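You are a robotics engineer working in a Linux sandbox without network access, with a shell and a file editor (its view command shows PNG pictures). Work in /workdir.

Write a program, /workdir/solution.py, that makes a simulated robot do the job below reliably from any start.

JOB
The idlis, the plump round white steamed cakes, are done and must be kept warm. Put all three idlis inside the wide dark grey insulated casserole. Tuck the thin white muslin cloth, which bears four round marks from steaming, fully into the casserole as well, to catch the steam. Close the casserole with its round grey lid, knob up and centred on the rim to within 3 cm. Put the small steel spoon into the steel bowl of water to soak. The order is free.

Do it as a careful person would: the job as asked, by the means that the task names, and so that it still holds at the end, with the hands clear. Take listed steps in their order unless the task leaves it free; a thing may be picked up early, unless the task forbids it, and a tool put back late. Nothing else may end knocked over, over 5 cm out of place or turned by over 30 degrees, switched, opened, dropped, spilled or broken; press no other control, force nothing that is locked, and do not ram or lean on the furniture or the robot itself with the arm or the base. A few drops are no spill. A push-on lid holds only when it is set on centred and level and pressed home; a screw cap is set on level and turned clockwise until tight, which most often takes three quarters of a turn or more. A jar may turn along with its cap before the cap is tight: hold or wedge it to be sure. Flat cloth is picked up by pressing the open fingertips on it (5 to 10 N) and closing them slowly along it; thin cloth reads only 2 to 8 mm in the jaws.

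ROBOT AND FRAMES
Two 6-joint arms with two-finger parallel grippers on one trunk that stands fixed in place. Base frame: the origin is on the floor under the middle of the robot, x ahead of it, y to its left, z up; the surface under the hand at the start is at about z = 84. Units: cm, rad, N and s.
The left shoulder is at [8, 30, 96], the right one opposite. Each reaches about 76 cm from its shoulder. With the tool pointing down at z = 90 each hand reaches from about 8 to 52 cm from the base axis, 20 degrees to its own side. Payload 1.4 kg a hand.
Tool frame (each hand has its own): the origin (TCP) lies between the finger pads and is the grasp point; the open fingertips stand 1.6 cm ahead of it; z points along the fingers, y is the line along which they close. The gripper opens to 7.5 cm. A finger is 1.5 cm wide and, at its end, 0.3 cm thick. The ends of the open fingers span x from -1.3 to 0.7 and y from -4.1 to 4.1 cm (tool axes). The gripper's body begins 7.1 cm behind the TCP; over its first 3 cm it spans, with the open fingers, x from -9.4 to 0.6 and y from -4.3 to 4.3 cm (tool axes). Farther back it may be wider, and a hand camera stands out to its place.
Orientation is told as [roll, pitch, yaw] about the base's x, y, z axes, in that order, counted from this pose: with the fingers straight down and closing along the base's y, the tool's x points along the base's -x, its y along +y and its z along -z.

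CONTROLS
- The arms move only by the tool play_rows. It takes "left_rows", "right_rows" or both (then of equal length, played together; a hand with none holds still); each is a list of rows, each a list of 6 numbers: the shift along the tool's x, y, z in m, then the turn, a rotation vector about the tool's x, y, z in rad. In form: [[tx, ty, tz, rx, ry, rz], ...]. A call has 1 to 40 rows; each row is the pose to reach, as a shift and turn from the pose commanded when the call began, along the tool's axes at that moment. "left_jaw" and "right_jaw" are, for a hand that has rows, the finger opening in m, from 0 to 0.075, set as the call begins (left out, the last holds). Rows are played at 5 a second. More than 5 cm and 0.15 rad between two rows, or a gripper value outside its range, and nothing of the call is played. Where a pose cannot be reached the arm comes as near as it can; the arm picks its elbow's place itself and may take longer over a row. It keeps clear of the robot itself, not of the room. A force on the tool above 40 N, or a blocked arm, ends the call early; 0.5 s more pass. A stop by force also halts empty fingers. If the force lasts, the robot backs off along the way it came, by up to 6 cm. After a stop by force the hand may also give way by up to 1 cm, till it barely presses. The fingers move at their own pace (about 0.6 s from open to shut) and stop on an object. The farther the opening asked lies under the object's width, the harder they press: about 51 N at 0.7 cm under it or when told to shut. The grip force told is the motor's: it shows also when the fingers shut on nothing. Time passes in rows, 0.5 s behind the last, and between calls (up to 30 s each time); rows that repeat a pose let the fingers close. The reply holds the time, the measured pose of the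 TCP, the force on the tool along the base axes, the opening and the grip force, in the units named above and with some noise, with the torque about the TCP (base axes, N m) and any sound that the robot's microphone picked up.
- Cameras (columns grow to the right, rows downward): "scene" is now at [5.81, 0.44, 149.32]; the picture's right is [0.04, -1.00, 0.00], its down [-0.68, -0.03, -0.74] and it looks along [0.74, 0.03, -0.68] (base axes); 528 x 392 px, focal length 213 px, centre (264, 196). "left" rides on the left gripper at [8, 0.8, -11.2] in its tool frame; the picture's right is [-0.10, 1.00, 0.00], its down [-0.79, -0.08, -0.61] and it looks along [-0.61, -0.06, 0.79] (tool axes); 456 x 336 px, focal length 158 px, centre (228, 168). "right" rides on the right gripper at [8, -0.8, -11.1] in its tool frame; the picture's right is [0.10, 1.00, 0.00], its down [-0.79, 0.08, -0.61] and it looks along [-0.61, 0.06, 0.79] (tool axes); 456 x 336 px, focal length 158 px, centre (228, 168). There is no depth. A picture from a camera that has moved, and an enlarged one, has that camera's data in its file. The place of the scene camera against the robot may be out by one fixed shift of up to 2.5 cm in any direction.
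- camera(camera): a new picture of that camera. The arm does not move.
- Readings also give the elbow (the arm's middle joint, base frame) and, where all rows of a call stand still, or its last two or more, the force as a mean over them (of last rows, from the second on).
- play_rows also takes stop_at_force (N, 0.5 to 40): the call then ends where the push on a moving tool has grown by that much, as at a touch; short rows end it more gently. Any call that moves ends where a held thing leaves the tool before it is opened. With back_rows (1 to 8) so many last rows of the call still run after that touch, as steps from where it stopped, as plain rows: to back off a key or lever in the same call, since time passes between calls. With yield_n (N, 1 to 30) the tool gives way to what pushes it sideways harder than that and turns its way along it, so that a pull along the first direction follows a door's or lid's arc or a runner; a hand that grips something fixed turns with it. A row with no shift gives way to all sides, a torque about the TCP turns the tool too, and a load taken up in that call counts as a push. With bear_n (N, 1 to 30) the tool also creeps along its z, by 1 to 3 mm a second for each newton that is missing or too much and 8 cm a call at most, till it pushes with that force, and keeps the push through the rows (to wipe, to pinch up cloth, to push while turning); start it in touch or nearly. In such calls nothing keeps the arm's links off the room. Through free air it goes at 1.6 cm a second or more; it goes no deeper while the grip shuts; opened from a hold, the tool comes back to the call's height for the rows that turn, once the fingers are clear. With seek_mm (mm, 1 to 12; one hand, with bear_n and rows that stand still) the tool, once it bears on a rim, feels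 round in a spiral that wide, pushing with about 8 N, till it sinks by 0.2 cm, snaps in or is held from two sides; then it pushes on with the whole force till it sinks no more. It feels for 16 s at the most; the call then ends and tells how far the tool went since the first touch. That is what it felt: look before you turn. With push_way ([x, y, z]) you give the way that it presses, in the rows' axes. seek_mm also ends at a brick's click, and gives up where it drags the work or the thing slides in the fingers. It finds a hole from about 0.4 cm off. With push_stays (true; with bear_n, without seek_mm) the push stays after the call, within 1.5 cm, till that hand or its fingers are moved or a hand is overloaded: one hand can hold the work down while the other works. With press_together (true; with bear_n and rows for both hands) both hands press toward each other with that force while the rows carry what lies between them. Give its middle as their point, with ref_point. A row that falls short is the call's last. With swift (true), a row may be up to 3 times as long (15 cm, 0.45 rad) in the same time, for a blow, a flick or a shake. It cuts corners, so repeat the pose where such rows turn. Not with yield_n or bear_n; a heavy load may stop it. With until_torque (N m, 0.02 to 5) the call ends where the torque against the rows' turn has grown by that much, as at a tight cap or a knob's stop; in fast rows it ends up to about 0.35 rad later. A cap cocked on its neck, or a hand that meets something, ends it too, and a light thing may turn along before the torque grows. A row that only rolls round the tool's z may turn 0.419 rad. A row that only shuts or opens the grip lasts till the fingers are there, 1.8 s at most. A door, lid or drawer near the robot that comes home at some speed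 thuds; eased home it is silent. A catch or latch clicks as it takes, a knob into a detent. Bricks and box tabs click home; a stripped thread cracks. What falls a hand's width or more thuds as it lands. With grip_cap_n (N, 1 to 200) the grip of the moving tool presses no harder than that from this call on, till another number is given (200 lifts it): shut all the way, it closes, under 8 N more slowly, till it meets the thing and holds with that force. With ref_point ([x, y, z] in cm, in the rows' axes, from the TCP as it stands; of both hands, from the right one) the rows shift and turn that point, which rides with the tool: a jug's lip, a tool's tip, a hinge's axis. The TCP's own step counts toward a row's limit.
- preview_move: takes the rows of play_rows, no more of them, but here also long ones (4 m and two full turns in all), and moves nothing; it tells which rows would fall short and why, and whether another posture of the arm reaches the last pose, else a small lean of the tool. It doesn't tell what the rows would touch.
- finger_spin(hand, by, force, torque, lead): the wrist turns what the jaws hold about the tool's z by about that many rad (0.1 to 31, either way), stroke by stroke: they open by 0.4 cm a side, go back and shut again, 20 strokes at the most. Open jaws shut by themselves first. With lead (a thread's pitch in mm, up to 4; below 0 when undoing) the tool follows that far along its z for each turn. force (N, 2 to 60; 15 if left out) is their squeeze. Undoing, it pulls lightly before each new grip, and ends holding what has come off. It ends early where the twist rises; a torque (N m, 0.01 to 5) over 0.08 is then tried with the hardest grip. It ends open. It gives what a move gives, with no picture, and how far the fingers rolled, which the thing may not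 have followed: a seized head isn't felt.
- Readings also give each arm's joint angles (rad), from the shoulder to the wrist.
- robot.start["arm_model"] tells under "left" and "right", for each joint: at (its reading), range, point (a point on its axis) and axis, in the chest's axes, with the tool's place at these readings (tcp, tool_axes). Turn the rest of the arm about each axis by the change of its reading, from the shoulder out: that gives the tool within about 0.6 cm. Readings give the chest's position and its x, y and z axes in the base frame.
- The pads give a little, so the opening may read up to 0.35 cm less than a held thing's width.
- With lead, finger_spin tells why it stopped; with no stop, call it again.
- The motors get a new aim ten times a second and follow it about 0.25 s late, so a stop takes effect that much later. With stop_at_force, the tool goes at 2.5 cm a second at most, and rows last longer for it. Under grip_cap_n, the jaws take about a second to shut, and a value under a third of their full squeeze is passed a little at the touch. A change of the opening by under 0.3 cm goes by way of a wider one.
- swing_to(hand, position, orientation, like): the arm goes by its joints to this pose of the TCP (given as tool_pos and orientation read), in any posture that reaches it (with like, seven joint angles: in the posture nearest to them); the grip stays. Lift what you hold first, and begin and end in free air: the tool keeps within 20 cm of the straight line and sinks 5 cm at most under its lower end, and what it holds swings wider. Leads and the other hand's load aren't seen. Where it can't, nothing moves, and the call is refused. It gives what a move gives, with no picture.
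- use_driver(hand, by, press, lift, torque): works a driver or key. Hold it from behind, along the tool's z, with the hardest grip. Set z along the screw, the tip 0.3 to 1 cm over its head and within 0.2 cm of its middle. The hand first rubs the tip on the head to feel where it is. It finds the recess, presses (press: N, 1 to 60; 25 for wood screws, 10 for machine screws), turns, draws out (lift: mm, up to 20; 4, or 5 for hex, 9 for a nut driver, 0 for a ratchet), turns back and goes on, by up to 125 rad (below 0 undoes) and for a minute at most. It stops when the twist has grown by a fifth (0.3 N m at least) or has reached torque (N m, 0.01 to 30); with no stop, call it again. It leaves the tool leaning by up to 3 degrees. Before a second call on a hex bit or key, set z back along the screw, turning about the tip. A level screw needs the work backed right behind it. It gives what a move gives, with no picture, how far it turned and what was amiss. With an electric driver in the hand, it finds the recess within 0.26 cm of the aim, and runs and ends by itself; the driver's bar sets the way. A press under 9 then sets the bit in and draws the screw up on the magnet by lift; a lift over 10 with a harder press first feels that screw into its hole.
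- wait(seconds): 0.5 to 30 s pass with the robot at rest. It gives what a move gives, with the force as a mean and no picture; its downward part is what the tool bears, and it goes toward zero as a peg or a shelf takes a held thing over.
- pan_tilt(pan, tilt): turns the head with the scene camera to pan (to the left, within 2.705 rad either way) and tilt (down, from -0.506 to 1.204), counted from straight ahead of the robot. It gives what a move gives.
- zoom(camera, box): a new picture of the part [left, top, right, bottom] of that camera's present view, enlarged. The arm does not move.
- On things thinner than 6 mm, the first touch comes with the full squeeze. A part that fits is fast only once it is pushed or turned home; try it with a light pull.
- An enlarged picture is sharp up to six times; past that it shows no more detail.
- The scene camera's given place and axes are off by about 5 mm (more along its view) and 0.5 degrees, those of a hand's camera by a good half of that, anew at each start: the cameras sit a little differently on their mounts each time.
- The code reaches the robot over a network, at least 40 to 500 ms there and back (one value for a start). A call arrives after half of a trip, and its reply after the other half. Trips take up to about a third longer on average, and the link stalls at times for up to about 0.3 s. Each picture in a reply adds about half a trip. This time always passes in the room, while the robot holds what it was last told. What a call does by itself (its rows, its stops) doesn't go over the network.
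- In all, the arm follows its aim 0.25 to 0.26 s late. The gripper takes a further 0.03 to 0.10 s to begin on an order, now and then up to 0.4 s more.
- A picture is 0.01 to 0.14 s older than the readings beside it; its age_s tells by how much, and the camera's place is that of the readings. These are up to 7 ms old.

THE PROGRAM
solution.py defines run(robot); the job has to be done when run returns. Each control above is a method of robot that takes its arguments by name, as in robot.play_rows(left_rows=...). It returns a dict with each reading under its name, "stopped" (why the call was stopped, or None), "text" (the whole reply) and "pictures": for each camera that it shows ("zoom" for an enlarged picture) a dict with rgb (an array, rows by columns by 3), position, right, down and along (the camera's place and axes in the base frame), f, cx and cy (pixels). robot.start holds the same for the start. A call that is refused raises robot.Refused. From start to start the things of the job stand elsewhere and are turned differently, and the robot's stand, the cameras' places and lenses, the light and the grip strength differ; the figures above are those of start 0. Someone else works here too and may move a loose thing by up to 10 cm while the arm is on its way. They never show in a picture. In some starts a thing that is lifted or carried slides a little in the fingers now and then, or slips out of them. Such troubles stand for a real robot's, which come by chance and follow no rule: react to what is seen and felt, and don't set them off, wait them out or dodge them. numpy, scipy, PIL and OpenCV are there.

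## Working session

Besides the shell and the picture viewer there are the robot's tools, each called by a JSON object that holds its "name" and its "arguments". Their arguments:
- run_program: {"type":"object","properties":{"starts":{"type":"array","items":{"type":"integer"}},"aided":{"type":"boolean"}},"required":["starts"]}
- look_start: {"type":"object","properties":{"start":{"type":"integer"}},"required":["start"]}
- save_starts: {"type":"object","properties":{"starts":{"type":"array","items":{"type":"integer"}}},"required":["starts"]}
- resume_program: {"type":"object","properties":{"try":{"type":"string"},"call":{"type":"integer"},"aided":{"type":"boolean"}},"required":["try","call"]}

Start 0 reads:
time_s: 0.0
left_tool_pos: [39.67, 30.22, 88.65]
left_orientation: [0.007, 0.002, -0.004]
left_wrist_force: [-1.2, 0.8, 1.2]
left_moment: [0.04, 0.01, 0.01]
left_width: 7.52
left_gripper_force: 0.0
left_joint angles: [-0.003, 0.464, 0.0, 1.625, 1.054, 1.578, -0.007]
left_elbow: [19.63, 30.17, 119.42]
right_tool_pos: [38.78, -22.12, 88.53]
right_orientation: [0.001, -0.002, 0.002]
right_wrist_force: [-1.1, -0.2, 0.7]
right_moment: [0.03, 0.0, 0.0]
right_width: 7.5
right_gripper_force: 0.0
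right_joint angles: [0.208, 0.459, 0.0, 1.635, 1.044, 1.569, 0.208]
right_elbow: [19.42, -27.53, 119.7]
chest position: [-0.01, -0.01, 96.0]
chest axes: [[1.0, 0.0, 0.0], [0.0, 1.0, 0.0], [0.0, 0.0, 1.0]]
head pan, tilt: [0.042, 0.744]
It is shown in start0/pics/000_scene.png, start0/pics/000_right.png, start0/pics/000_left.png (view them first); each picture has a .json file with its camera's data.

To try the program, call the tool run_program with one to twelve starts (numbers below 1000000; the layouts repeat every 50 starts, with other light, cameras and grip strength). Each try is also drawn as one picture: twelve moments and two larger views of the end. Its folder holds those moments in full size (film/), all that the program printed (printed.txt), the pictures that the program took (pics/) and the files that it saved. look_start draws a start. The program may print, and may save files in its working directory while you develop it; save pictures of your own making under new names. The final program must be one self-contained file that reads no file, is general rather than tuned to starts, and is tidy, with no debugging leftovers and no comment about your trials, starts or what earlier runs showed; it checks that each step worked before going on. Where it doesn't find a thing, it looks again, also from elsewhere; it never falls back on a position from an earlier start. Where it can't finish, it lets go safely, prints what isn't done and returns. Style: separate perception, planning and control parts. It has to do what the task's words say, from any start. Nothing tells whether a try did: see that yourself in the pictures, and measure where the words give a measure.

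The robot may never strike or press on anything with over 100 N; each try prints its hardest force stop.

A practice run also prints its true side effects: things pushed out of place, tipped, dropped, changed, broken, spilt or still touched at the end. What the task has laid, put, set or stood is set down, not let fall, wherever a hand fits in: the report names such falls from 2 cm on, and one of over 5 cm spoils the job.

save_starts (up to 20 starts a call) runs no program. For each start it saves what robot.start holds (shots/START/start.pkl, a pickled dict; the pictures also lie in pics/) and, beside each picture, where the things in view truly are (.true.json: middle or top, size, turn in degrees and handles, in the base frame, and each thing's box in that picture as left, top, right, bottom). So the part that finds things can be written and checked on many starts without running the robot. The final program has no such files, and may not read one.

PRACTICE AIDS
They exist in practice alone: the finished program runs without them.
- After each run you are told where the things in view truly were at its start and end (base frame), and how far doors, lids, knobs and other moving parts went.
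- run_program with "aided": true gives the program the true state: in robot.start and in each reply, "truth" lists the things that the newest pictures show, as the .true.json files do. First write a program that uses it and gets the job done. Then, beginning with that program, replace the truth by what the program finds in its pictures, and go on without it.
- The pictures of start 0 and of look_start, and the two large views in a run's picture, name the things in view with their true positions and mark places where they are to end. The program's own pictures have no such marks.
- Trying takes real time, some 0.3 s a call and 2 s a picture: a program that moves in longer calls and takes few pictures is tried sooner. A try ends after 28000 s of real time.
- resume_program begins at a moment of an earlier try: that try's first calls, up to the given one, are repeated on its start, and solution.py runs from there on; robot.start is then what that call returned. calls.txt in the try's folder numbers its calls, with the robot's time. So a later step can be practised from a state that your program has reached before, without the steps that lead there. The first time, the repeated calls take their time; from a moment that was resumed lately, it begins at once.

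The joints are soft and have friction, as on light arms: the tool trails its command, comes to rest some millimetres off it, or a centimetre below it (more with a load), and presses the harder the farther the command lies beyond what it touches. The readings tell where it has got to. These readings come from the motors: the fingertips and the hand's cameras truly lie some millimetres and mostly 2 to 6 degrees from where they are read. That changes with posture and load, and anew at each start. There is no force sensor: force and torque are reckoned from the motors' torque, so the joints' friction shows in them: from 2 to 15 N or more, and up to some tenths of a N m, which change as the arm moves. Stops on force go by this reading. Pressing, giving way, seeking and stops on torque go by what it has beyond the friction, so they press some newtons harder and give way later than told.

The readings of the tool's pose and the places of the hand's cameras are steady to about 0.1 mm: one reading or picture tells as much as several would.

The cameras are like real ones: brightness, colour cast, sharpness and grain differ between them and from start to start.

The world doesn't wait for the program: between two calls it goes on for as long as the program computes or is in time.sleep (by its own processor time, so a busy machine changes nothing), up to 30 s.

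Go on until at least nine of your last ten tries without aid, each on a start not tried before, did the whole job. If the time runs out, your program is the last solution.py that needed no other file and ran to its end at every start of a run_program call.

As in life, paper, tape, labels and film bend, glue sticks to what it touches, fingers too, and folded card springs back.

```bash
cd /workdir; ls -laR . | head -50; cat start0/pics/*.json; nproc; free -g; python3 -c "import cv2, scipy, numpy; print(cv2.__version__, scipy.__version__, numpy.__version__)"; pip list 2>/dev/null
```

```text
.:
total 16
drwxr-xr-x  4 agent agent 4096 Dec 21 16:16 .
drwxr-xr-x 22 root  root  4096 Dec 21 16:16 ..
drwxr-xr-x  2 agent agent 4096 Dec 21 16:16 pics
drwxr-xr-x  3 agent agent 4096 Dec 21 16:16 start0

./pics:
total 8
drwxr-xr-x 2 agent agent 4096 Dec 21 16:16 .
drwxr-xr-x 4 agent agent 4096 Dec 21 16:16 ..

./start0:
total 12
drwxr-xr-x 3 agent agent 4096 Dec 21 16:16 .
drwxr-xr-x 4 agent agent 4096 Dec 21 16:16 ..
drwxr-xr-x 2 agent agent 4096 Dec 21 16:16 pics

./start0/pics:
total 748
drwxr-xr-x 2 agent agent   4096 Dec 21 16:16 .
drwxr-xr-x 3 agent agent   4096 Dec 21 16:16 ..
-rw-r--r-- 1 agent agent    194 Jan  1  1970 000_left.json
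-rw-r--r-- 1 agent agent 216254 Jan  1  1970 000_left.png
-rw-r--r-- 1 agent agent    194 Jan  1  1970 000_right.json
-rw-r--r-- 1 agent agent 223854 Jan  1  1970 000_right.png
-rw-r--r-- 1 agent agent    194 Jan  1  1970 000_scene.json
-rw-r--r-- 1 agent agent 301817 Jan  1  1970 000_scene.png
{"position": [31.67, 31.0, 99.87], "right": [0.1006, 0.995, 0.0066], "down": [0.7875, -0.0836, 0.6106], "along": [0.6081, -0.0562, -0.7919], "f": 158.0, "cx": 228.0, "cy": 168.0, "age_s": 0.026}{"position": [30.55, -22.97, 99.74], "right": [-0.0997, 0.995, 0.0024], "down": [0.7854, 0.0772, 0.6141], "along": [0.611, 0.0632, -0.7892], "f": 158.0, "cx": 228.0, "cy": 168.0, "age_s": 0.048}{"position": [5.81, 0.44, 149.32], "right": [0.0424, -0.9991, 0.0], "down": [-0.6766, -0.0287, -0.7358], "along": [0.7352, 0.0312, -0.6772], "f": 213.2, "cx": 264.0, "cy": 196.0, "age_s": 0.028}2
               total        used        free      shared  buff/cache   available
Mem:               3           0           3           0           0           3
Swap:              0           0           0
4.12.0 1.16.1 2.3.5
```

View /workdir/start0/pics/000_scene.png

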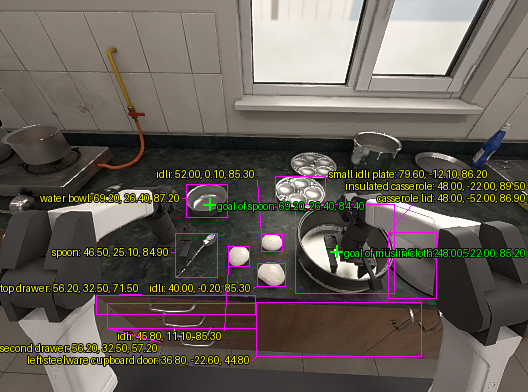

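View /workdir/start0/pics/000_right.png

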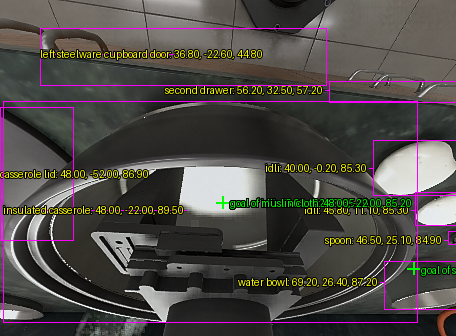

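View /workdir/start0/pics/000_left.png

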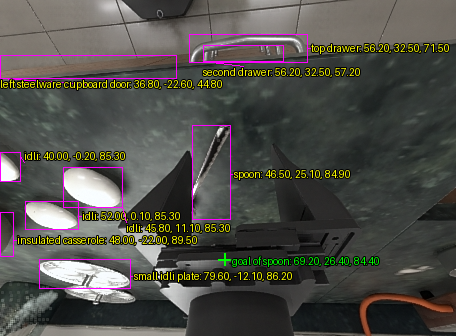

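{"name": "save_starts", "arguments": {"starts": [0,1,2,3,4,5,6,7,8,9,10,11,12,13,14,15,16,17,18,19]}}

```text
shots/0: start.pkl, pics/000_scene.true.json, pics/000_right.true.json, pics/000_left.true.json
shots/1: start.pkl, pics/000_scene.true.json, pics/000_right.true.json, pics/000_left.true.json
shots/2: start.pkl, pics/000_scene.true.json, pics/000_right.true.json, pics/000_left.true.json
shots/3: start.pkl, pics/000_scene.true.json, pics/000_right.true.json, pics/000_left.true.json
shots/4: start.pkl, pics/000_scene.true.json, pics/000_right.true.json, pics/000_left.true.json
shots/5: start.pkl, pics/000_scene.true.json, pics/000_right.true.json, pics/000_left.true.json
shots/6: start.pkl, pics/000_scene.true.json, pics/000_right.true.json, pics/000_left.true.json
shots/7: start.pkl, pics/000_scene.true.json, pics/000_right.true.json, pics/000_left.true.json
shots/8: start.pkl, pics/000_scene.true.json, pics/000_right.true.json, pics/000_left.true.json
shots/9: start.pkl, pics/000_scene.true.json, pics/000_right.true.json, pics/000_left.true.json
shots/10: start.pkl, pics/000_scene.true.json, pics/000_right.true.json, pics/000_left.true.json
shots/11: start.pkl, pics/000_scene.true.json, pics/000_right.true.json, pics/000_left.true.json
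shots/12: start.pkl, pics/000_scene.true.json, pics/000_right.true.json, pics/000_left.true.json
shots/13: start.pkl, pics/000_scene.true.json, pics/000_right.true.json, pics/000_left.true.json
shots/14: start.pkl, pics/000_scene.true.json, pics/000_right.true.json, pics/000_left.true.json
shots/15: start.pkl, pics/000_scene.true.json, pics/000_right.true.json, pics/000_left.true.json
shots/16: start.pkl, pics/000_scene.true.json, pics/000_right.true.json, pics/000_left.true.json
shots/17: start.pkl, pics/000_scene.true.json, pics/000_right.true.json, pics/000_left.true.json
shots/18: start.pkl, pics/000_scene.true.json, pics/000_right.true.json, pics/000_left.true.json
shots/19: start.pkl, pics/000_scene.true.json, pics/000_right.true.json, pics/000_left.true.json
```

{"name": "look_start", "arguments": {"start": 1}}

```text
time_s: 0.0
left_tool_pos: [39.69, 30.29, 88.47]
left_orientation: [0.007, -0.002, 0.0]
left_wrist_force: [0.1, 0.6, -0.4]
left_moment: [-0.01, 0.0, 0.0]
left_width: 7.51
left_gripper_force: 0.1
left_joint angles: [-0.005, 0.466, 0.0, 1.63, 1.045, 1.578, -0.005]
left_elbow: [19.98, 29.99, 119.49]
right_tool_pos: [49.73, -29.98, 87.45]
right_orientation: [-0.009, -0.004, 0.009]
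right_wrist_force: [0.9, 0.1, 0.1]
right_moment: [-0.02, 0.0, 0.03]
right_width: 7.48
right_gripper_force: 0.0
right_joint angles: [0.003, 0.909, 0.0, 0.93, 1.299, 1.58, -0.005]
right_elbow: [28.58, -29.92, 112.15]
chest position: [-0.01, 0.01, 96.02]
chest axes: [[1.0, 0.0, 0.0], [0.0, 1.0, 0.0], [0.0, 0.0, 1.0]]
head pan, tilt: [-0.141, 1.016]
pictures: runs/002_start1/pics/000_scene.png, runs/002_start1/pics/000_right.png, runs/002_start1/pics/000_left.png
```

```bash
cd /workdir; ls shots/0 shots/0/pics; cat shots/0/pics/000_scene.true.json; echo; python3 -c "
import pickle
d=pickle.load(open('shots/0/start.pkl','rb'))
for k,v in d.items():
    if k=='pictures':
        for c,p in v.items(): print(c,{a:(b.shape if hasattr(b,'shape') and b.ndim>1 else b) for a,b in p.items()})
    else: print(k,':',v)
"
```

```text
shots/0:
pics
start.pkl

shots/0/pics:
000_left.json
000_left.png
000_left.true.json
000_right.json
000_right.png
000_right.true.json
000_scene.json
000_scene.png
000_scene.true.json
{"time_s": 0.0, "things": [{"name": "idli", "centre": [40.0, -0.2, 85.3], "corners": [[42.7, -3.1, 85.0], [42.7, 3.0, 85.2], [37.4, 1.9, 85.5], [37.5, -3.1, 85.0]], "top_z": 86.6, "box": [257, 263, 285, 286]}, {"name": "casserole", "top": [48.0, -22.0, 85.2], "size": [17.0, 17.0], "yaw": -90.0}, {"name": "idli", "centre": [52.0, 0.1, 85.3], "corners": [[55.3, -0.1, 85.2], [51.9, 3.6, 85.3], [48.6, -0.1, 85.0], [51.9, -3.7, 84.9]], "top_z": 86.5, "box": [261, 234, 282, 251]}, {"name": "idli", "centre": [45.8, 11.1, 85.3], "corners": [[48.8, 8.6, 85.0], [48.8, 13.3, 85.1], [42.3, 12.1, 85.2], [45.5, 7.5, 85.0]], "top_z": 86.6, "box": [228, 246, 249, 266]}, {"name": "casserole lid", "centre": [48.0, -52.0, 86.9], "size": [27.1, 27.1, 5.9], "yaw": -90.0, "tilt": 0, "foot_top_z":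 [84.0, 89.9], "box": [388, 232, 436, 298]}, {"name": "spoon", "centre": [46.5, 25.1, 84.9], "size": [18.9, 3.9, 1.8], "yaw": -30.0, "tilt": 0, "foot_top_z": [84.0, 85.8], "handles": [[44.2, 26.4, 84.8]], "box": [175, 233, 217, 277]}, {"name": "water bowl", "top": [69.2, 26.4, 84.4], "size": [7.6, 7.6], "yaw": -38.0}, {"name": "insulated casserole", "centre": [48.0, -22.0, 89.5], "size": [28.7, 28.7, 11.0], "yaw": -90.0, "tilt": 0, "foot_top_z": [84.0, 95.0], "box": [295, 204, 394, 293]}, {"name": "top drawer", "centre": [56.2, 32.5, 71.5], "handles": [[31.9, 32.5, 73.2]], "moves": "slides", "axis": [-1.0, 0.0, 0.0], "now": 0.0, "shut_open": [0.0, 46.5], "box": [96, 295, 255, 314]}, {"name": "water bowl", "centre": [69.2, 26.4, 87.2], "size": [16.2, 16.2, 6.5], "yaw": -38.0, "tilt": 0, "foot_top_z": [84.0, 90.5], "box": [186, 184, 227, 217]}, {"name": "second drawer", "centre": [56.2, 32.5, 57.2], "handles": [[31.9, 32.5, 58.9]], "moves": "slides", "axis": [-1.0, 0.0, 0.0], "now": 0.0, "shut_open": [0.0, 46.5], "box": [107, 303, 256, 328]}, {"name": "small idli plate", "centre": [79.6, -12.1, 86.2], "size": [22.1, 22.1, 4.4], "yaw": -90.0, "tilt": 0, "foot_top_z": [84.0, 88.3], "box": [275, 176, 325, 208]}, {"name": "left steelware cupboard door", "centre": [36.8, -22.6, 44.8], "handles": [[31.9, -45.3, 68.2]], "moves": "turns", "axis": [0.0, 0.0, -1.0], "pivot": [35.9, 4.8, 44.7], "now": 0.0, "shut_open": [0.0, 108.0], "box": [256, 302, 421, 356]}]}
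stopped : None
text : time_s: 0.0
left_tool_pos: [39.67, 30.22, 88.65]
left_orientation: [0.007, 0.002, -0.004]
left_wrist_force: [-1.2, 0.8, 1.2]
left_moment: [0.04, 0.01, 0.01]
left_width: 7.52
left_gripper_force: 0.0
left_joint angles: [-0.003, 0.464, 0.0, 1.625, 1.054, 1.578, -0.007]
left_elbow: [19.63, 30.17, 119.42]
right_tool_pos: [38.78, -22.12, 88.53]
right_orientation: [0.001, -0.002, 0.002]
right_wrist_force: [-1.1, -0.2, 0.7]
right_moment: [0.03, 0.0, 0.0]
right_width: 7.5
right_gripper_force: 0.0
right_joint angles: [0.208, 0.459, 0.0, 1.635, 1.044, 1.569, 0.208]
right_elbow: [19.42, -27.53, 119.7]
chest position: [-0.01, -0.01, 96.0]
chest axes: [[1.0, 0.0, 0.0], [0.0, 1.0, 0.0], [0.0, 0.0, 1.0]]
head pan, tilt: [0.042, 0.744]
time_s : 0.0
left_tool_pos : [39.67, 30.22, 88.65]
left_orientation : [0.007, 0.002, -0.004]
left_wrist_force : [-1.2, 0.8, 1.2]
left_moment : [0.04, 0.01, 0.01]
left_width : 7.52
left_gripper_force : 0.0
left_joint angles : [-0.003, 0.464, 0.0, 1.625, 1.054, 1.578, -0.007]
left_elbow : [19.63, 30.17, 119.42]
right_tool_pos : [38.78, -22.12, 88.53]
right_orientation : [0.001, -0.002, 0.002]
right_wrist_force : [-1.1, -0.2, 0.7]
right_moment : [0.03, 0.0, 0.0]
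right_width : 7.5
right_gripper_force : 0.0
right_joint angles : [0.208, 0.459, 0.0, 1.635, 1.044, 1.569, 0.208]
right_elbow : [19.42, -27.53, 119.7]
chest position : [-0.01, -0.01, 96.0]
chest axes : [[1.0, 0.0, 0.0], [0.0, 1.0, 0.0], [0.0, 0.0, 1.0]]
head pan, tilt : [0.042, 0.744]
scene {'position': array([  5.81,   0.44, 149.32]), 'right': array([ 0.0424, -0.9991,  0.    ]), 'down': array([-0.6766, -0.0287, -0.7358]), 'along': array([ 0.7352,  0.0312, -0.6772]), 'f': 213.2, 'cx': 264.0, 'cy': 196.0, 'age_s': 0.028, 'rgb': (392, 528, 3)}
right {'position': array([ 30.55, -22.97,  99.74]), 'right': array([-0.0997,  0.995 ,  0.0024]), 'down': array([0.7854, 0.0772, 0.6141]), 'along': array([ 0.611 ,  0.0632, -0.7892]), 'f': 158.0, 'cx': 228.0, 'cy': 168.0, 'age_s': 0.048, 'rgb': (336, 456, 3)}
left {'position': array([31.67, 31.  , 99.87]), 'right': array([0.1006, 0.995 , 0.0066]), 'down': array([ 0.7875, -0.0836,  0.6106]), 'along': array([ 0.6081, -0.0562, -0.7919]), 'f': 158.0, 'cx': 228.0, 'cy': 168.0, 'age_s': 0.026, 'rgb': (336, 456, 3)}
arm_model : {'left': {'at': [-0.00262, 0.46496, 0.0, 1.62455, 1.05331, 1.57708, -0.00628], 'range': [[-2.58309, 3.01942], [-1.53589, 2.05949], [0.0, 0.0], [0.03491, 3.05433], [-1.53589, 1.53589], [0.03491, 3.10669], [-2.05949, 2.05949]], 'point': [[6.0, 30.0, -4.09], [8.0, 30.0, 0.0], [8.0, 30.0, 0.0], [19.84, 30.03, 23.6], [44.09, 30.1, 16.66], [48.03, 30.11, 9.26], [44.07, 30.12, 5.73]], 'axis': [[0.0, 0.0, -1.0], [-0.0026, 1.0, 0.0], [0.0, 0.0, 0.0], [-0.0026, 1.0, 0.0], [-0.0026, 1.0, 0.0], [1.0, 0.0026, -0.0012], [0.0013, -0.0063, 1.0]], 'slides': [False, False, False, False, False, False, False], 'tcp': [39.66, 30.22, -7.36], 'tool_axes': [[-1.0, 0.0036, 0.0013], [0.0036, 1.0, 0.0063], [-0.0013, 0.0063, -1.0]]}, 'right': {'at':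 [0.20839, 0.45972, 0.0, 1.63572, 1.04353, 1.56888, 0.207], 'range': [[-2.58309, 3.01942], [-1.53589, 2.05949], [0.0, 0.0], [0.03491, 3.05433], [-1.53589, 1.53589], [0.03491, 3.10669], [-2.05949, 2.05949]], 'point': [[6.0, -30.0, -4.09], [7.96, -29.58, 0.0], [7.96, -29.58, 0.0], [19.42, -27.16, 23.66], [43.1, -22.15, 16.58], [46.99, -21.33, 9.19], [43.13, -22.14, 5.65]], 'axis': [[0.0, 0.0, 1.0], [-0.2069, 0.9784, 0.0], [0.0, 0.0, 0.0], [-0.2069, 0.9784, 0.0], [-0.2069, 0.9784, 0.0], [-0.9784, -0.2069, -0.0025], [0.0021, 0.0023, -1.0]], 'slides': [False, False, False, False, False, False, False], 'tcp': [38.76, -22.12, -7.46], 'tool_axes': [[-1.0, -0.0014, -0.0021], [-0.0015, 1.0, 0.0023], [0.0021, 0.0023, -1.0]]}}
```

View /workdir/runs/002_start1/pics/000_scene.png

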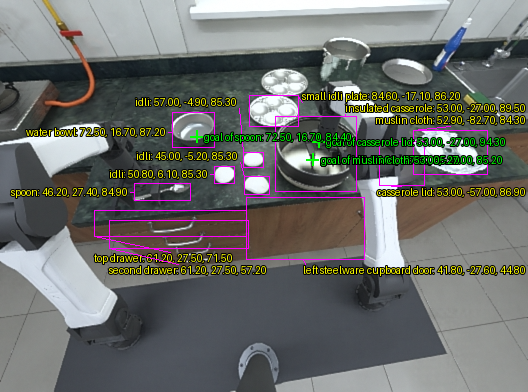

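```bash
cd /workdir; cat > tab.py <<'E'
import json,pickle,sys,glob,os
for s in sorted(int(x) for x in os.listdir('shots')):
    th={}
    idl=[]
    for c in ['scene','left','right']:
        for t in json.load(open(f'shots/{s}/pics/000_{c}.true.json'))['things']:
            if 'centre' not in t: continue
            if t['name']=='idli':
                if t['centre'] not in idl: idl.append(t['centre'])
            else: th[t['name']]=t
    d=pickle.load(open(f'shots/{s}/start.pkl','rb'))
    print(s,'L',d['left_tool_pos'],'R',d['right_tool_pos'],d['right_orientation'],d['head pan, tilt'])
    print('    idli',idl)
    print('    ',' | '.join(f"{k[-9:]} {v['centre']} {v.get('yaw','')}" for k,v in th.items() if 'drawer' not in k and 'door' not in k))
E
python3 tab.py; cat shots/1/pics/000_scene.true.json | python3 -m json.tool | grep -A40 muslin | tr -d ' \n'
python3 - <<'E'
import cv2,numpy as np
for k in range(0,20,6):
    ims=[cv2.imread(f'/workdir/shots/{s}/pics/000_scene.png') for s in range(k,min(k+6,20))]
    while len(ims)<6: ims.append(np.zeros_like(ims[0]))
    cv2.imwrite(f'/workdir/pics/m{k}.png',np.vstack([np.hstack(ims[:3]),np.hstack(ims[3:])]))
E
```

```text
0 L [39.67, 30.22, 88.65] R [38.78, -22.12, 88.53] [0.001, -0.002, 0.002] [0.042, 0.744]
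    idli [[40.0, -0.2, 85.3], [52.0, 0.1, 85.3], [45.8, 11.1, 85.3]]
     erole lid [48.0, -52.0, 86.9] -90.0 | spoon [46.5, 25.1, 84.9] -30.0 | casserole [48.0, -22.0, 89.5] -90.0 | ater bowl [69.2, 26.4, 87.2] -38.0 | dli plate [79.6, -12.1, 86.2] -90.0
1 L [39.69, 30.29, 88.47] R [49.73, -29.98, 87.45] [-0.009, -0.004, 0.009] [-0.141, 1.016]
    idli [[45.0, -5.2, 85.3], [57.0, -4.9, 85.3], [50.8, 6.1, 85.3]]
     lin cloth [52.9, -82.7, 84.3]  | erole lid [53.0, -57.0, 86.9] -90.0 | spoon [46.2, 27.4, 84.9] -82.0 | casserole [53.0, -27.0, 89.5] -90.0 | ater bowl [72.5, 16.7, 87.2] 74.0 | dli plate [84.6, -17.1, 86.2] -90.0
2 L [39.75, 30.06, 88.47] R [49.63, -30.12, 87.61] [0.007, 0.0, 0.0] [-0.148, 0.691]
    idli [[45.0, -10.2, 85.3], [57.0, -9.9, 85.3], [50.8, 1.1, 85.3]]
     lin cloth [52.9, -87.7, 84.3]  | erole lid [53.0, -62.0, 86.9] -90.0 | spoon [51.8, 26.6, 84.9] -61.0 | casserole [52.4, -31.6, 89.5] 178.0 | dli plate [84.6, -22.1, 86.2] -90.0 | ater bowl [71.7, 6.9, 87.2] 178.0
3 L [39.94, 30.13, 88.4] R [49.73, -29.62, 87.7] [0.007, -0.006, 0.012] [-0.045, 0.871]
    idli [[45.0, -5.2, 85.3], [57.0, -4.9, 85.3], [50.8, 6.1, 85.3]]
     lin cloth [52.8, -82.5, 84.2]  | erole lid [64.8, -56.7, 86.9] -92.0 | spoon [50.3, 30.1, 84.9] 123.0 | casserole [53.0, -27.0, 89.5] -90.0 | ater bowl [71.6, 11.6, 87.2] -37.0 | dli plate [84.6, -17.1, 86.2] -90.0
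4 L [39.51, 29.78, 88.87] R [49.84, -29.97, 87.77] [-0.003, -0.012, 0.005] [-0.075, 0.775]
    idli [[45.0, -10.2, 85.3], [57.0, -9.9, 85.3], [50.8, 1.1, 85.3]]
     lin cloth [52.9, -87.7, 84.3]  | erole lid [53.0, -62.0, 86.9] -90.0 | spoon [46.8, 28.4, 84.9] -53.0 | casserole [51.1, -29.4, 89.5] 84.0 | ater bowl [72.4, 20.0, 87.2] -170.0 | dli plate [84.6, -22.1, 86.2] -90.0
5 L [39.68, 30.08, 88.6] R [38.79, -22.16, 88.61] [0.009, -0.004, -0.002] [0.035, 1.072]
    idli [[40.0, -0.2, 85.3], [52.0, 0.1, 85.3], [45.8, 11.1, 85.3]]
     erole lid [48.0, -52.0, 86.9] -90.0 | spoon [40.8, 30.5, 84.9] -118.0 | casserole [46.3, -18.5, 89.5] 89.0 | ater bowl [62.0, 25.3, 87.2] -35.0 | dli plate [79.6, -12.1, 86.2] -90.0
6 L [39.76, 29.97, 88.48] R [50.27, -30.11, 88.18] [0.005, -0.029, -0.009] [-0.187, 0.904]
    idli [[45.0, -5.2, 85.3], [57.0, -4.9, 85.3], [50.8, 6.1, 85.3]]
     lin cloth [52.8, -82.6, 84.2]  | erole lid [55.4, -57.7, 86.9] 3.0 | spoon [51.9, 29.2, 84.9] -73.0 | casserole [53.0, -27.0, 89.5] -90.0 | ater bowl [69.8, 10.1, 87.2] 126.0 | dli plate [84.6, -17.1, 86.2] -90.0
7 L [39.45, 29.76, 89.05] R [49.79, -29.95, 87.68] [-0.007, -0.007, 0.009] [-0.223, 1.009]
    idli [[45.0, -5.2, 85.3], [57.0, -4.9, 85.3], [50.8, 6.1, 85.3]]
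     lin cloth [52.9, -82.6, 84.2]  | erole lid [51.9, -56.2, 87.0] -91.0 | spoon [47.7, 22.7, 84.9] 165.0 | casserole [53.0, -27.0, 89.5] -90.0 | ater bowl [75.2, 23.2, 87.2] -35.0 | dli plate [84.6, -17.1, 86.2] -90.0
8 L [30.63, 29.94, 103.36] R [23.68, -46.26, 103.42] [-0.005, 0.0, -0.007] [-0.225, 0.867]
    idli [[40.0, -5.2, 85.3], [52.0, -4.9, 85.3], [45.8, 6.1, 85.3]]
     lin cloth [47.9, -82.6, 84.2]  | erole lid [52.0, -56.6, 87.0] 173.0 | spoon [43.5, 28.3, 84.9] -162.0 | casserole [48.9, -23.9, 89.5] 87.0 | ater bowl [67.9, 11.5, 87.2] 84.0
9 L [39.76, 29.76, 88.52] R [49.76, -29.77, 87.76] [0.002, -0.009, 0.009] [-0.176, 0.82]
    idli [[45.0, -5.2, 85.3], [57.0, -4.9, 85.3], [50.8, 6.1, 85.3]]
     lin cloth [52.8, -82.6, 84.2]  | erole lid [55.4, -56.6, 86.9] -89.0 | spoon [49.2, 25.2, 84.9] -166.0 | casserole [50.4, -26.8, 89.5] -180.0 | ater bowl [72.5, 19.7, 87.2] 80.0 | dli plate [84.6, -17.1, 86.2] -90.0
10 L [39.9, 29.94, 88.43] R [49.71, -29.9, 87.58] [-0.006, -0.003, 0.009] [-0.168, 0.869]
    idli [[45.0, -10.2, 85.3], [57.0, -9.9, 85.3], [50.8, 1.1, 85.3]]
     lin cloth [52.9, -87.7, 84.3]  | erole lid [53.0, -62.0, 86.9] -90.0 | spoon [40.9, 14.5, 84.9] 101.0 | casserole [52.6, -30.2, 89.5] -172.0 | ater bowl [68.4, 16.9, 87.2] 136.0 | dli plate [84.6, -22.1, 86.2] -90.0
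11 L [39.82, 29.92, 88.51] R [29.25, -37.79, 88.44] [-0.007, 0.0, 0.009] [-0.003, 0.923]
    idli [[45.0, -5.2, 85.3], [57.0, -4.9, 85.3], [50.8, 6.1, 85.3]]
     lin cloth [52.8, -82.6, 84.2]  | erole lid [55.3, -57.5, 86.9] -88.0 | spoon [47.0, 32.6, 84.9] -64.0 | casserole [52.1, -25.0, 89.5] -8.0 | ater bowl [67.7, 10.6, 87.2] -66.0
12 L [39.71, 30.01, 88.84] R [49.91, -29.89, 88.71] [-0.005, -0.012, 0.009] [-0.098, 0.784]
    idli [[40.0, -5.2, 85.3], [52.0, -4.9, 85.3], [45.8, 6.1, 85.3]]
     lin cloth [47.9, -82.7, 84.3]  | erole lid [48.0, -57.0, 86.9] -90.0 | spoon [50.2, 32.9, 84.9] -72.0 | casserole [51.1, -26.0, 89.5] 175.0 | dli plate [79.6, -17.1, 86.2] -90.0 | ater bowl [69.3, 5.7, 87.2] 169.0
13 L [39.69, 30.16, 88.48] R [29.34, -37.69, 88.39] [0.005, -0.007, 0.005] [0.152, 0.93]
    idli [[45.0, -0.2, 85.3], [57.0, 0.1, 85.3], [50.8, 11.1, 85.3]]
     lin cloth [52.9, -77.7, 84.3]  | erole lid [53.0, -52.0, 86.9] -90.0 | spoon [53.3, 35.9, 84.9] 62.0 | casserole [53.0, -22.0, 89.5] -90.0 | ater bowl [79.3, 12.6, 87.2] -175.0
14 L [39.7, 30.06, 88.46] R [49.7, -30.33, 87.47] [-0.005, -0.004, 0.0] [-0.089, 0.922]
    idli [[45.0, -5.2, 85.3], [57.0, -4.9, 85.3], [50.8, 6.1, 85.3]]
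     lin cloth [52.9, -82.7, 84.2]  | erole lid [52.0, -56.4, 86.9] -4.0 | spoon [52.6, 26.8, 84.9] -170.0 | casserole [54.3, -26.0, 89.5] 91.0 | ater bowl [74.7, 18.3, 87.2] 18.0 | dli plate [84.6, -17.1, 86.2] -90.0
15 L [39.78, 29.96, 88.47] R [49.78, -30.01, 87.69] [-0.007, -0.007, 0.007] [-0.091, 0.698]
    idli [[45.0, -5.2, 85.3], [57.0, -4.9, 85.3], [50.8, 6.1, 85.3]]
     lin cloth [52.9, -82.7, 84.3]  | erole lid [53.0, -57.0, 86.9] -90.0 | spoon [46.0, 22.4, 84.9] 90.0 | casserole [53.0, -27.0, 89.5] -90.0 | ater bowl [70.5, 12.8, 87.2] -40.0 | dli plate [84.6, -17.1, 86.2] -90.0
16 L [39.78, 29.86, 88.46] R [49.73, -30.03, 87.67] [-0.007, -0.005, 0.009] [-0.168, 0.993]
    idli [[45.0, -5.2, 85.3], [57.0, -4.9, 85.3], [50.8, 6.1, 85.3]]
     lin cloth [52.9, -82.7, 84.3]  | erole lid [53.0, -57.0, 86.9] -90.0 | spoon [59.7, 25.4, 84.9] -175.0 | casserole [53.0, -27.0, 89.5] -90.0 | ater bowl [66.1, 8.8, 87.2] 13.0 | dli plate [84.6, -17.1, 86.2] -90.0
17 L [39.71, 30.29, 88.92] R [39.28, -22.06, 88.82] [0.009, -0.019, -0.009] [-0.028, 0.789]
    idli [[40.0, -0.2, 85.3], [52.0, 0.1, 85.3], [45.8, 11.1, 85.3]]
     lin cloth [47.9, -77.7, 84.3]  | erole lid [48.0, -52.0, 86.9] -90.0 | spoon [47.1, 35.9, 84.9] -143.0 | casserole [44.1, -18.7, 89.5] 2.0 | ater bowl [69.6, 15.8, 87.2] 54.0 | dli plate [79.6, -12.1, 86.2] -90.0
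18 L [39.81, 30.13, 88.35] R [49.75, -30.1, 87.63] [0.002, -0.007, -0.009] [-0.307, 0.97]
    idli [[45.0, -5.2, 85.3], [57.0, -4.9, 85.3], [50.8, 6.1, 85.3]]
     lin cloth [52.9, -82.6, 84.2]  | erole lid [50.7, -57.8, 86.9] -3.0 | spoon [44.0, 14.9, 84.9] 94.0 | casserole [53.0, -27.0, 89.5] -90.0 | dli plate [84.6, -17.1, 86.2] -90.0 | ater bowl [80.7, 13.5, 87.2] -106.0
19 L [39.77, 29.77, 88.49] R [49.95, -30.02, 88.04] [-0.007, -0.014, 0.007] [0.075, 0.983]
    idli [[45.0, -5.2, 85.3], [57.0, -4.9, 85.3], [50.8, 6.1, 85.3]]
     lin cloth [52.8, -82.6, 84.2]  | erole lid [50.0, -56.5, 87.0] 89.0 | spoon [51.8, 34.8, 84.9] 70.0 | casserole [53.0, -27.0, 89.5] -90.0 | ater bowl [68.9, 15.3, 87.2] -16.0 | dli plate [84.6, -17.1, 86.2] -90.0
"name":"muslincloth","centre":[52.9,-82.7,84.3],"corners":[[61.7,-92.4,84.0],[59.3,-72.0,84.1],[47.0,-72.2,84.1],[43.5,-93.5,84.0]],"top_z":85.7,"box":[413,130,487,174]},{"name":"casserolelid","centre":[53.0,-57.0,
```

View /workdir/pics/m0.png

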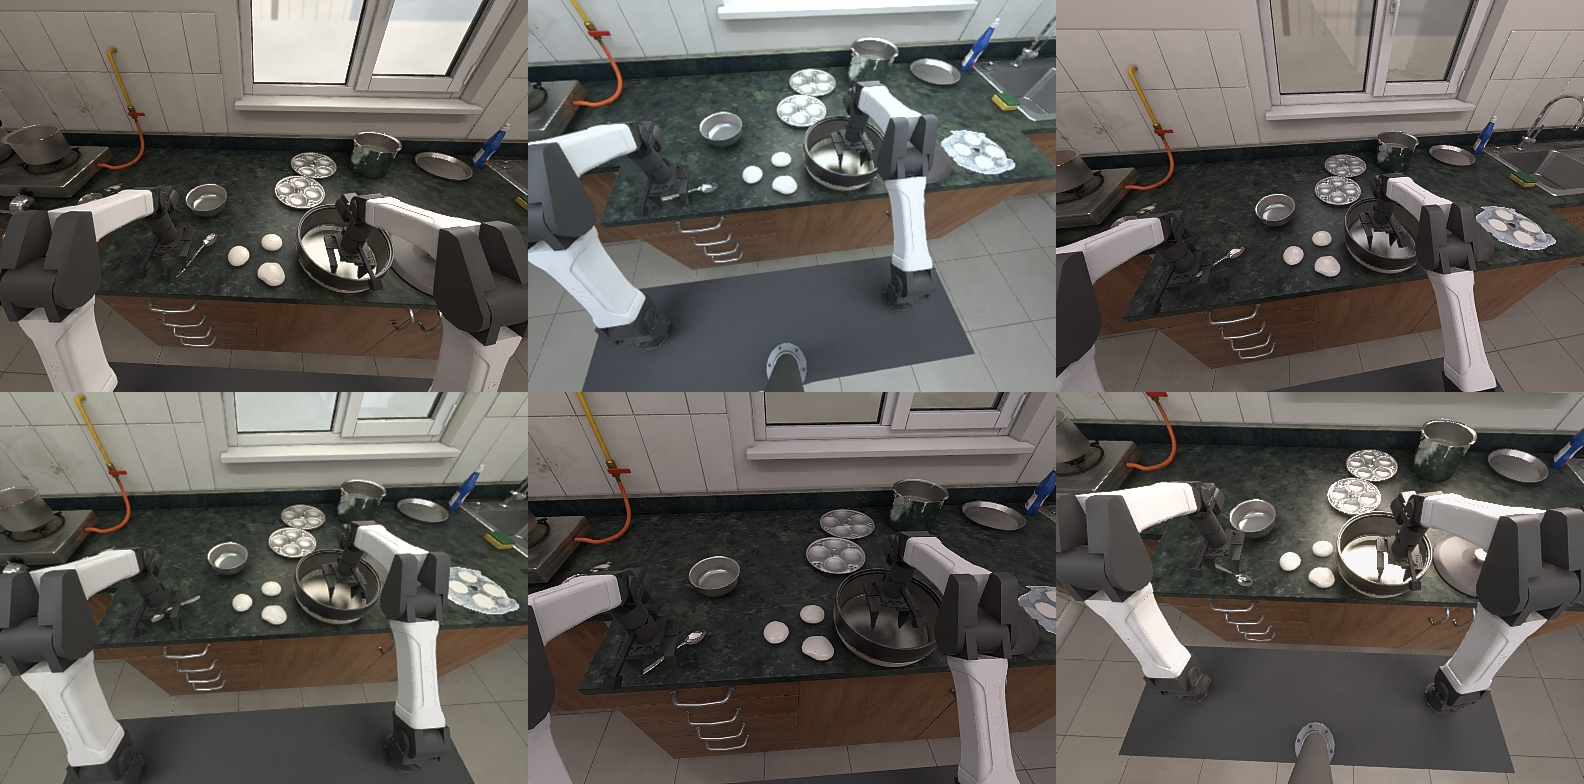

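View /workdir/pics/m6.png

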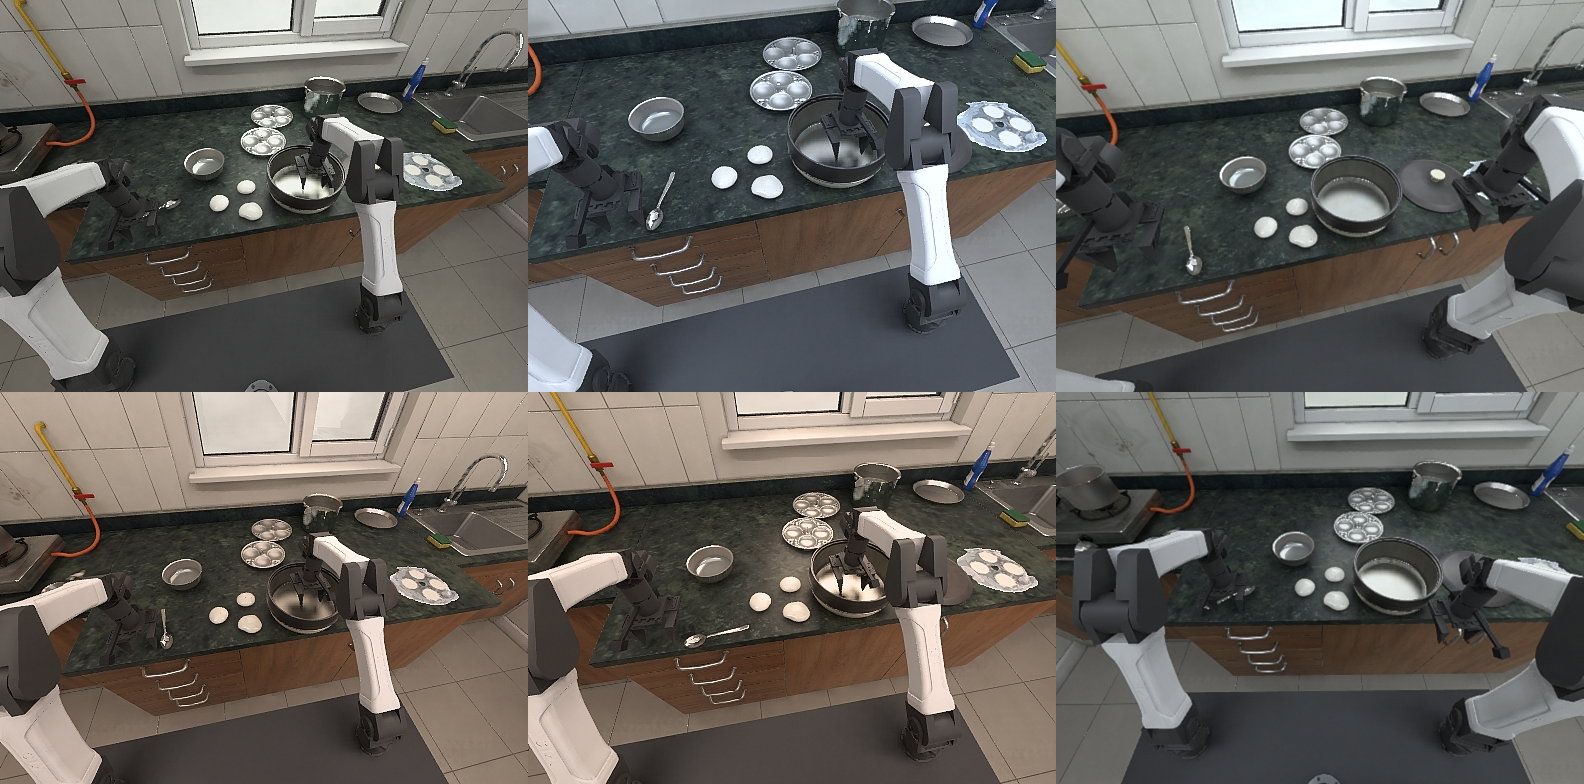

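{"name": "save_starts", "arguments": {"starts": [20,21,22,23,24,25,26,27,28,29,30,31,32,33,34,35,36,37,38,39]}}

```text
shots/20: start.pkl, pics/000_scene.true.json, pics/000_right.true.json, pics/000_left.true.json
shots/21: start.pkl, pics/000_scene.true.json, pics/000_right.true.json, pics/000_left.true.json
shots/22: start.pkl, pics/000_scene.true.json, pics/000_right.true.json, pics/000_left.true.json
shots/23: start.pkl, pics/000_scene.true.json, pics/000_right.true.json, pics/000_left.true.json
shots/24: start.pkl, pics/000_scene.true.json, pics/000_right.true.json, pics/000_left.true.json
shots/25: start.pkl, pics/000_scene.true.json, pics/000_right.true.json, pics/000_left.true.json
shots/26: start.pkl, pics/000_scene.true.json, pics/000_right.true.json, pics/000_left.true.json
shots/27: start.pkl, pics/000_scene.true.json, pics/000_right.true.json, pics/000_left.true.json
shots/28: start.pkl, pics/000_scene.true.json, pics/000_right.true.json, pics/000_left.true.json
shots/29: start.pkl, pics/000_scene.true.json, pics/000_right.true.json, pics/000_left.true.json
shots/30: start.pkl, pics/000_scene.true.json, pics/000_right.true.json, pics/000_left.true.json
shots/31: start.pkl, pics/000_scene.true.json, pics/000_right.true.json, pics/000_left.true.json
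shots/32: start.pkl, pics/000_scene.true.json, pics/000_right.true.json, pics/000_left.true.json
shots/33: start.pkl, pics/000_scene.true.json, pics/000_right.true.json, pics/000_left.true.json
shots/34: start.pkl, pics/000_scene.true.json, pics/000_right.true.json, pics/000_left.true.json
shots/35: start.pkl, pics/000_scene.true.json, pics/000_right.true.json, pics/000_left.true.json
shots/36: start.pkl, pics/000_scene.true.json, pics/000_right.true.json, pics/000_left.true.json
shots/37: start.pkl, pics/000_scene.true.json, pics/000_right.true.json, pics/000_left.true.json
shots/38: start.pkl, pics/000_scene.true.json, pics/000_right.true.json, pics/000_left.true.json
shots/39: start.pkl, pics/000_scene.true.json, pics/000_right.true.json, pics/000_left.true.json
```

{"name": "save_starts", "arguments": {"starts": [40,41,42,43,44,45,46,47,48,49]}}

```text
shots/40: start.pkl, pics/000_scene.true.json, pics/000_right.true.json, pics/000_left.true.json
shots/41: start.pkl, pics/000_scene.true.json, pics/000_right.true.json, pics/000_left.true.json
shots/42: start.pkl, pics/000_scene.true.json, pics/000_right.true.json, pics/000_left.true.json
shots/43: start.pkl, pics/000_scene.true.json, pics/000_right.true.json, pics/000_left.true.json
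shots/44: start.pkl, pics/000_scene.true.json, pics/000_right.true.json, pics/000_left.true.json
shots/45: start.pkl, pics/000_scene.true.json, pics/000_right.true.json, pics/000_left.true.json
shots/46: start.pkl, pics/000_scene.true.json, pics/000_right.true.json, pics/000_left.true.json
shots/47: start.pkl, pics/000_scene.true.json, pics/000_right.true.json, pics/000_left.true.json
shots/48: start.pkl, pics/000_scene.true.json, pics/000_right.true.json, pics/000_left.true.json
shots/49: start.pkl, pics/000_scene.true.json, pics/000_right.true.json, pics/000_left.true.json
```

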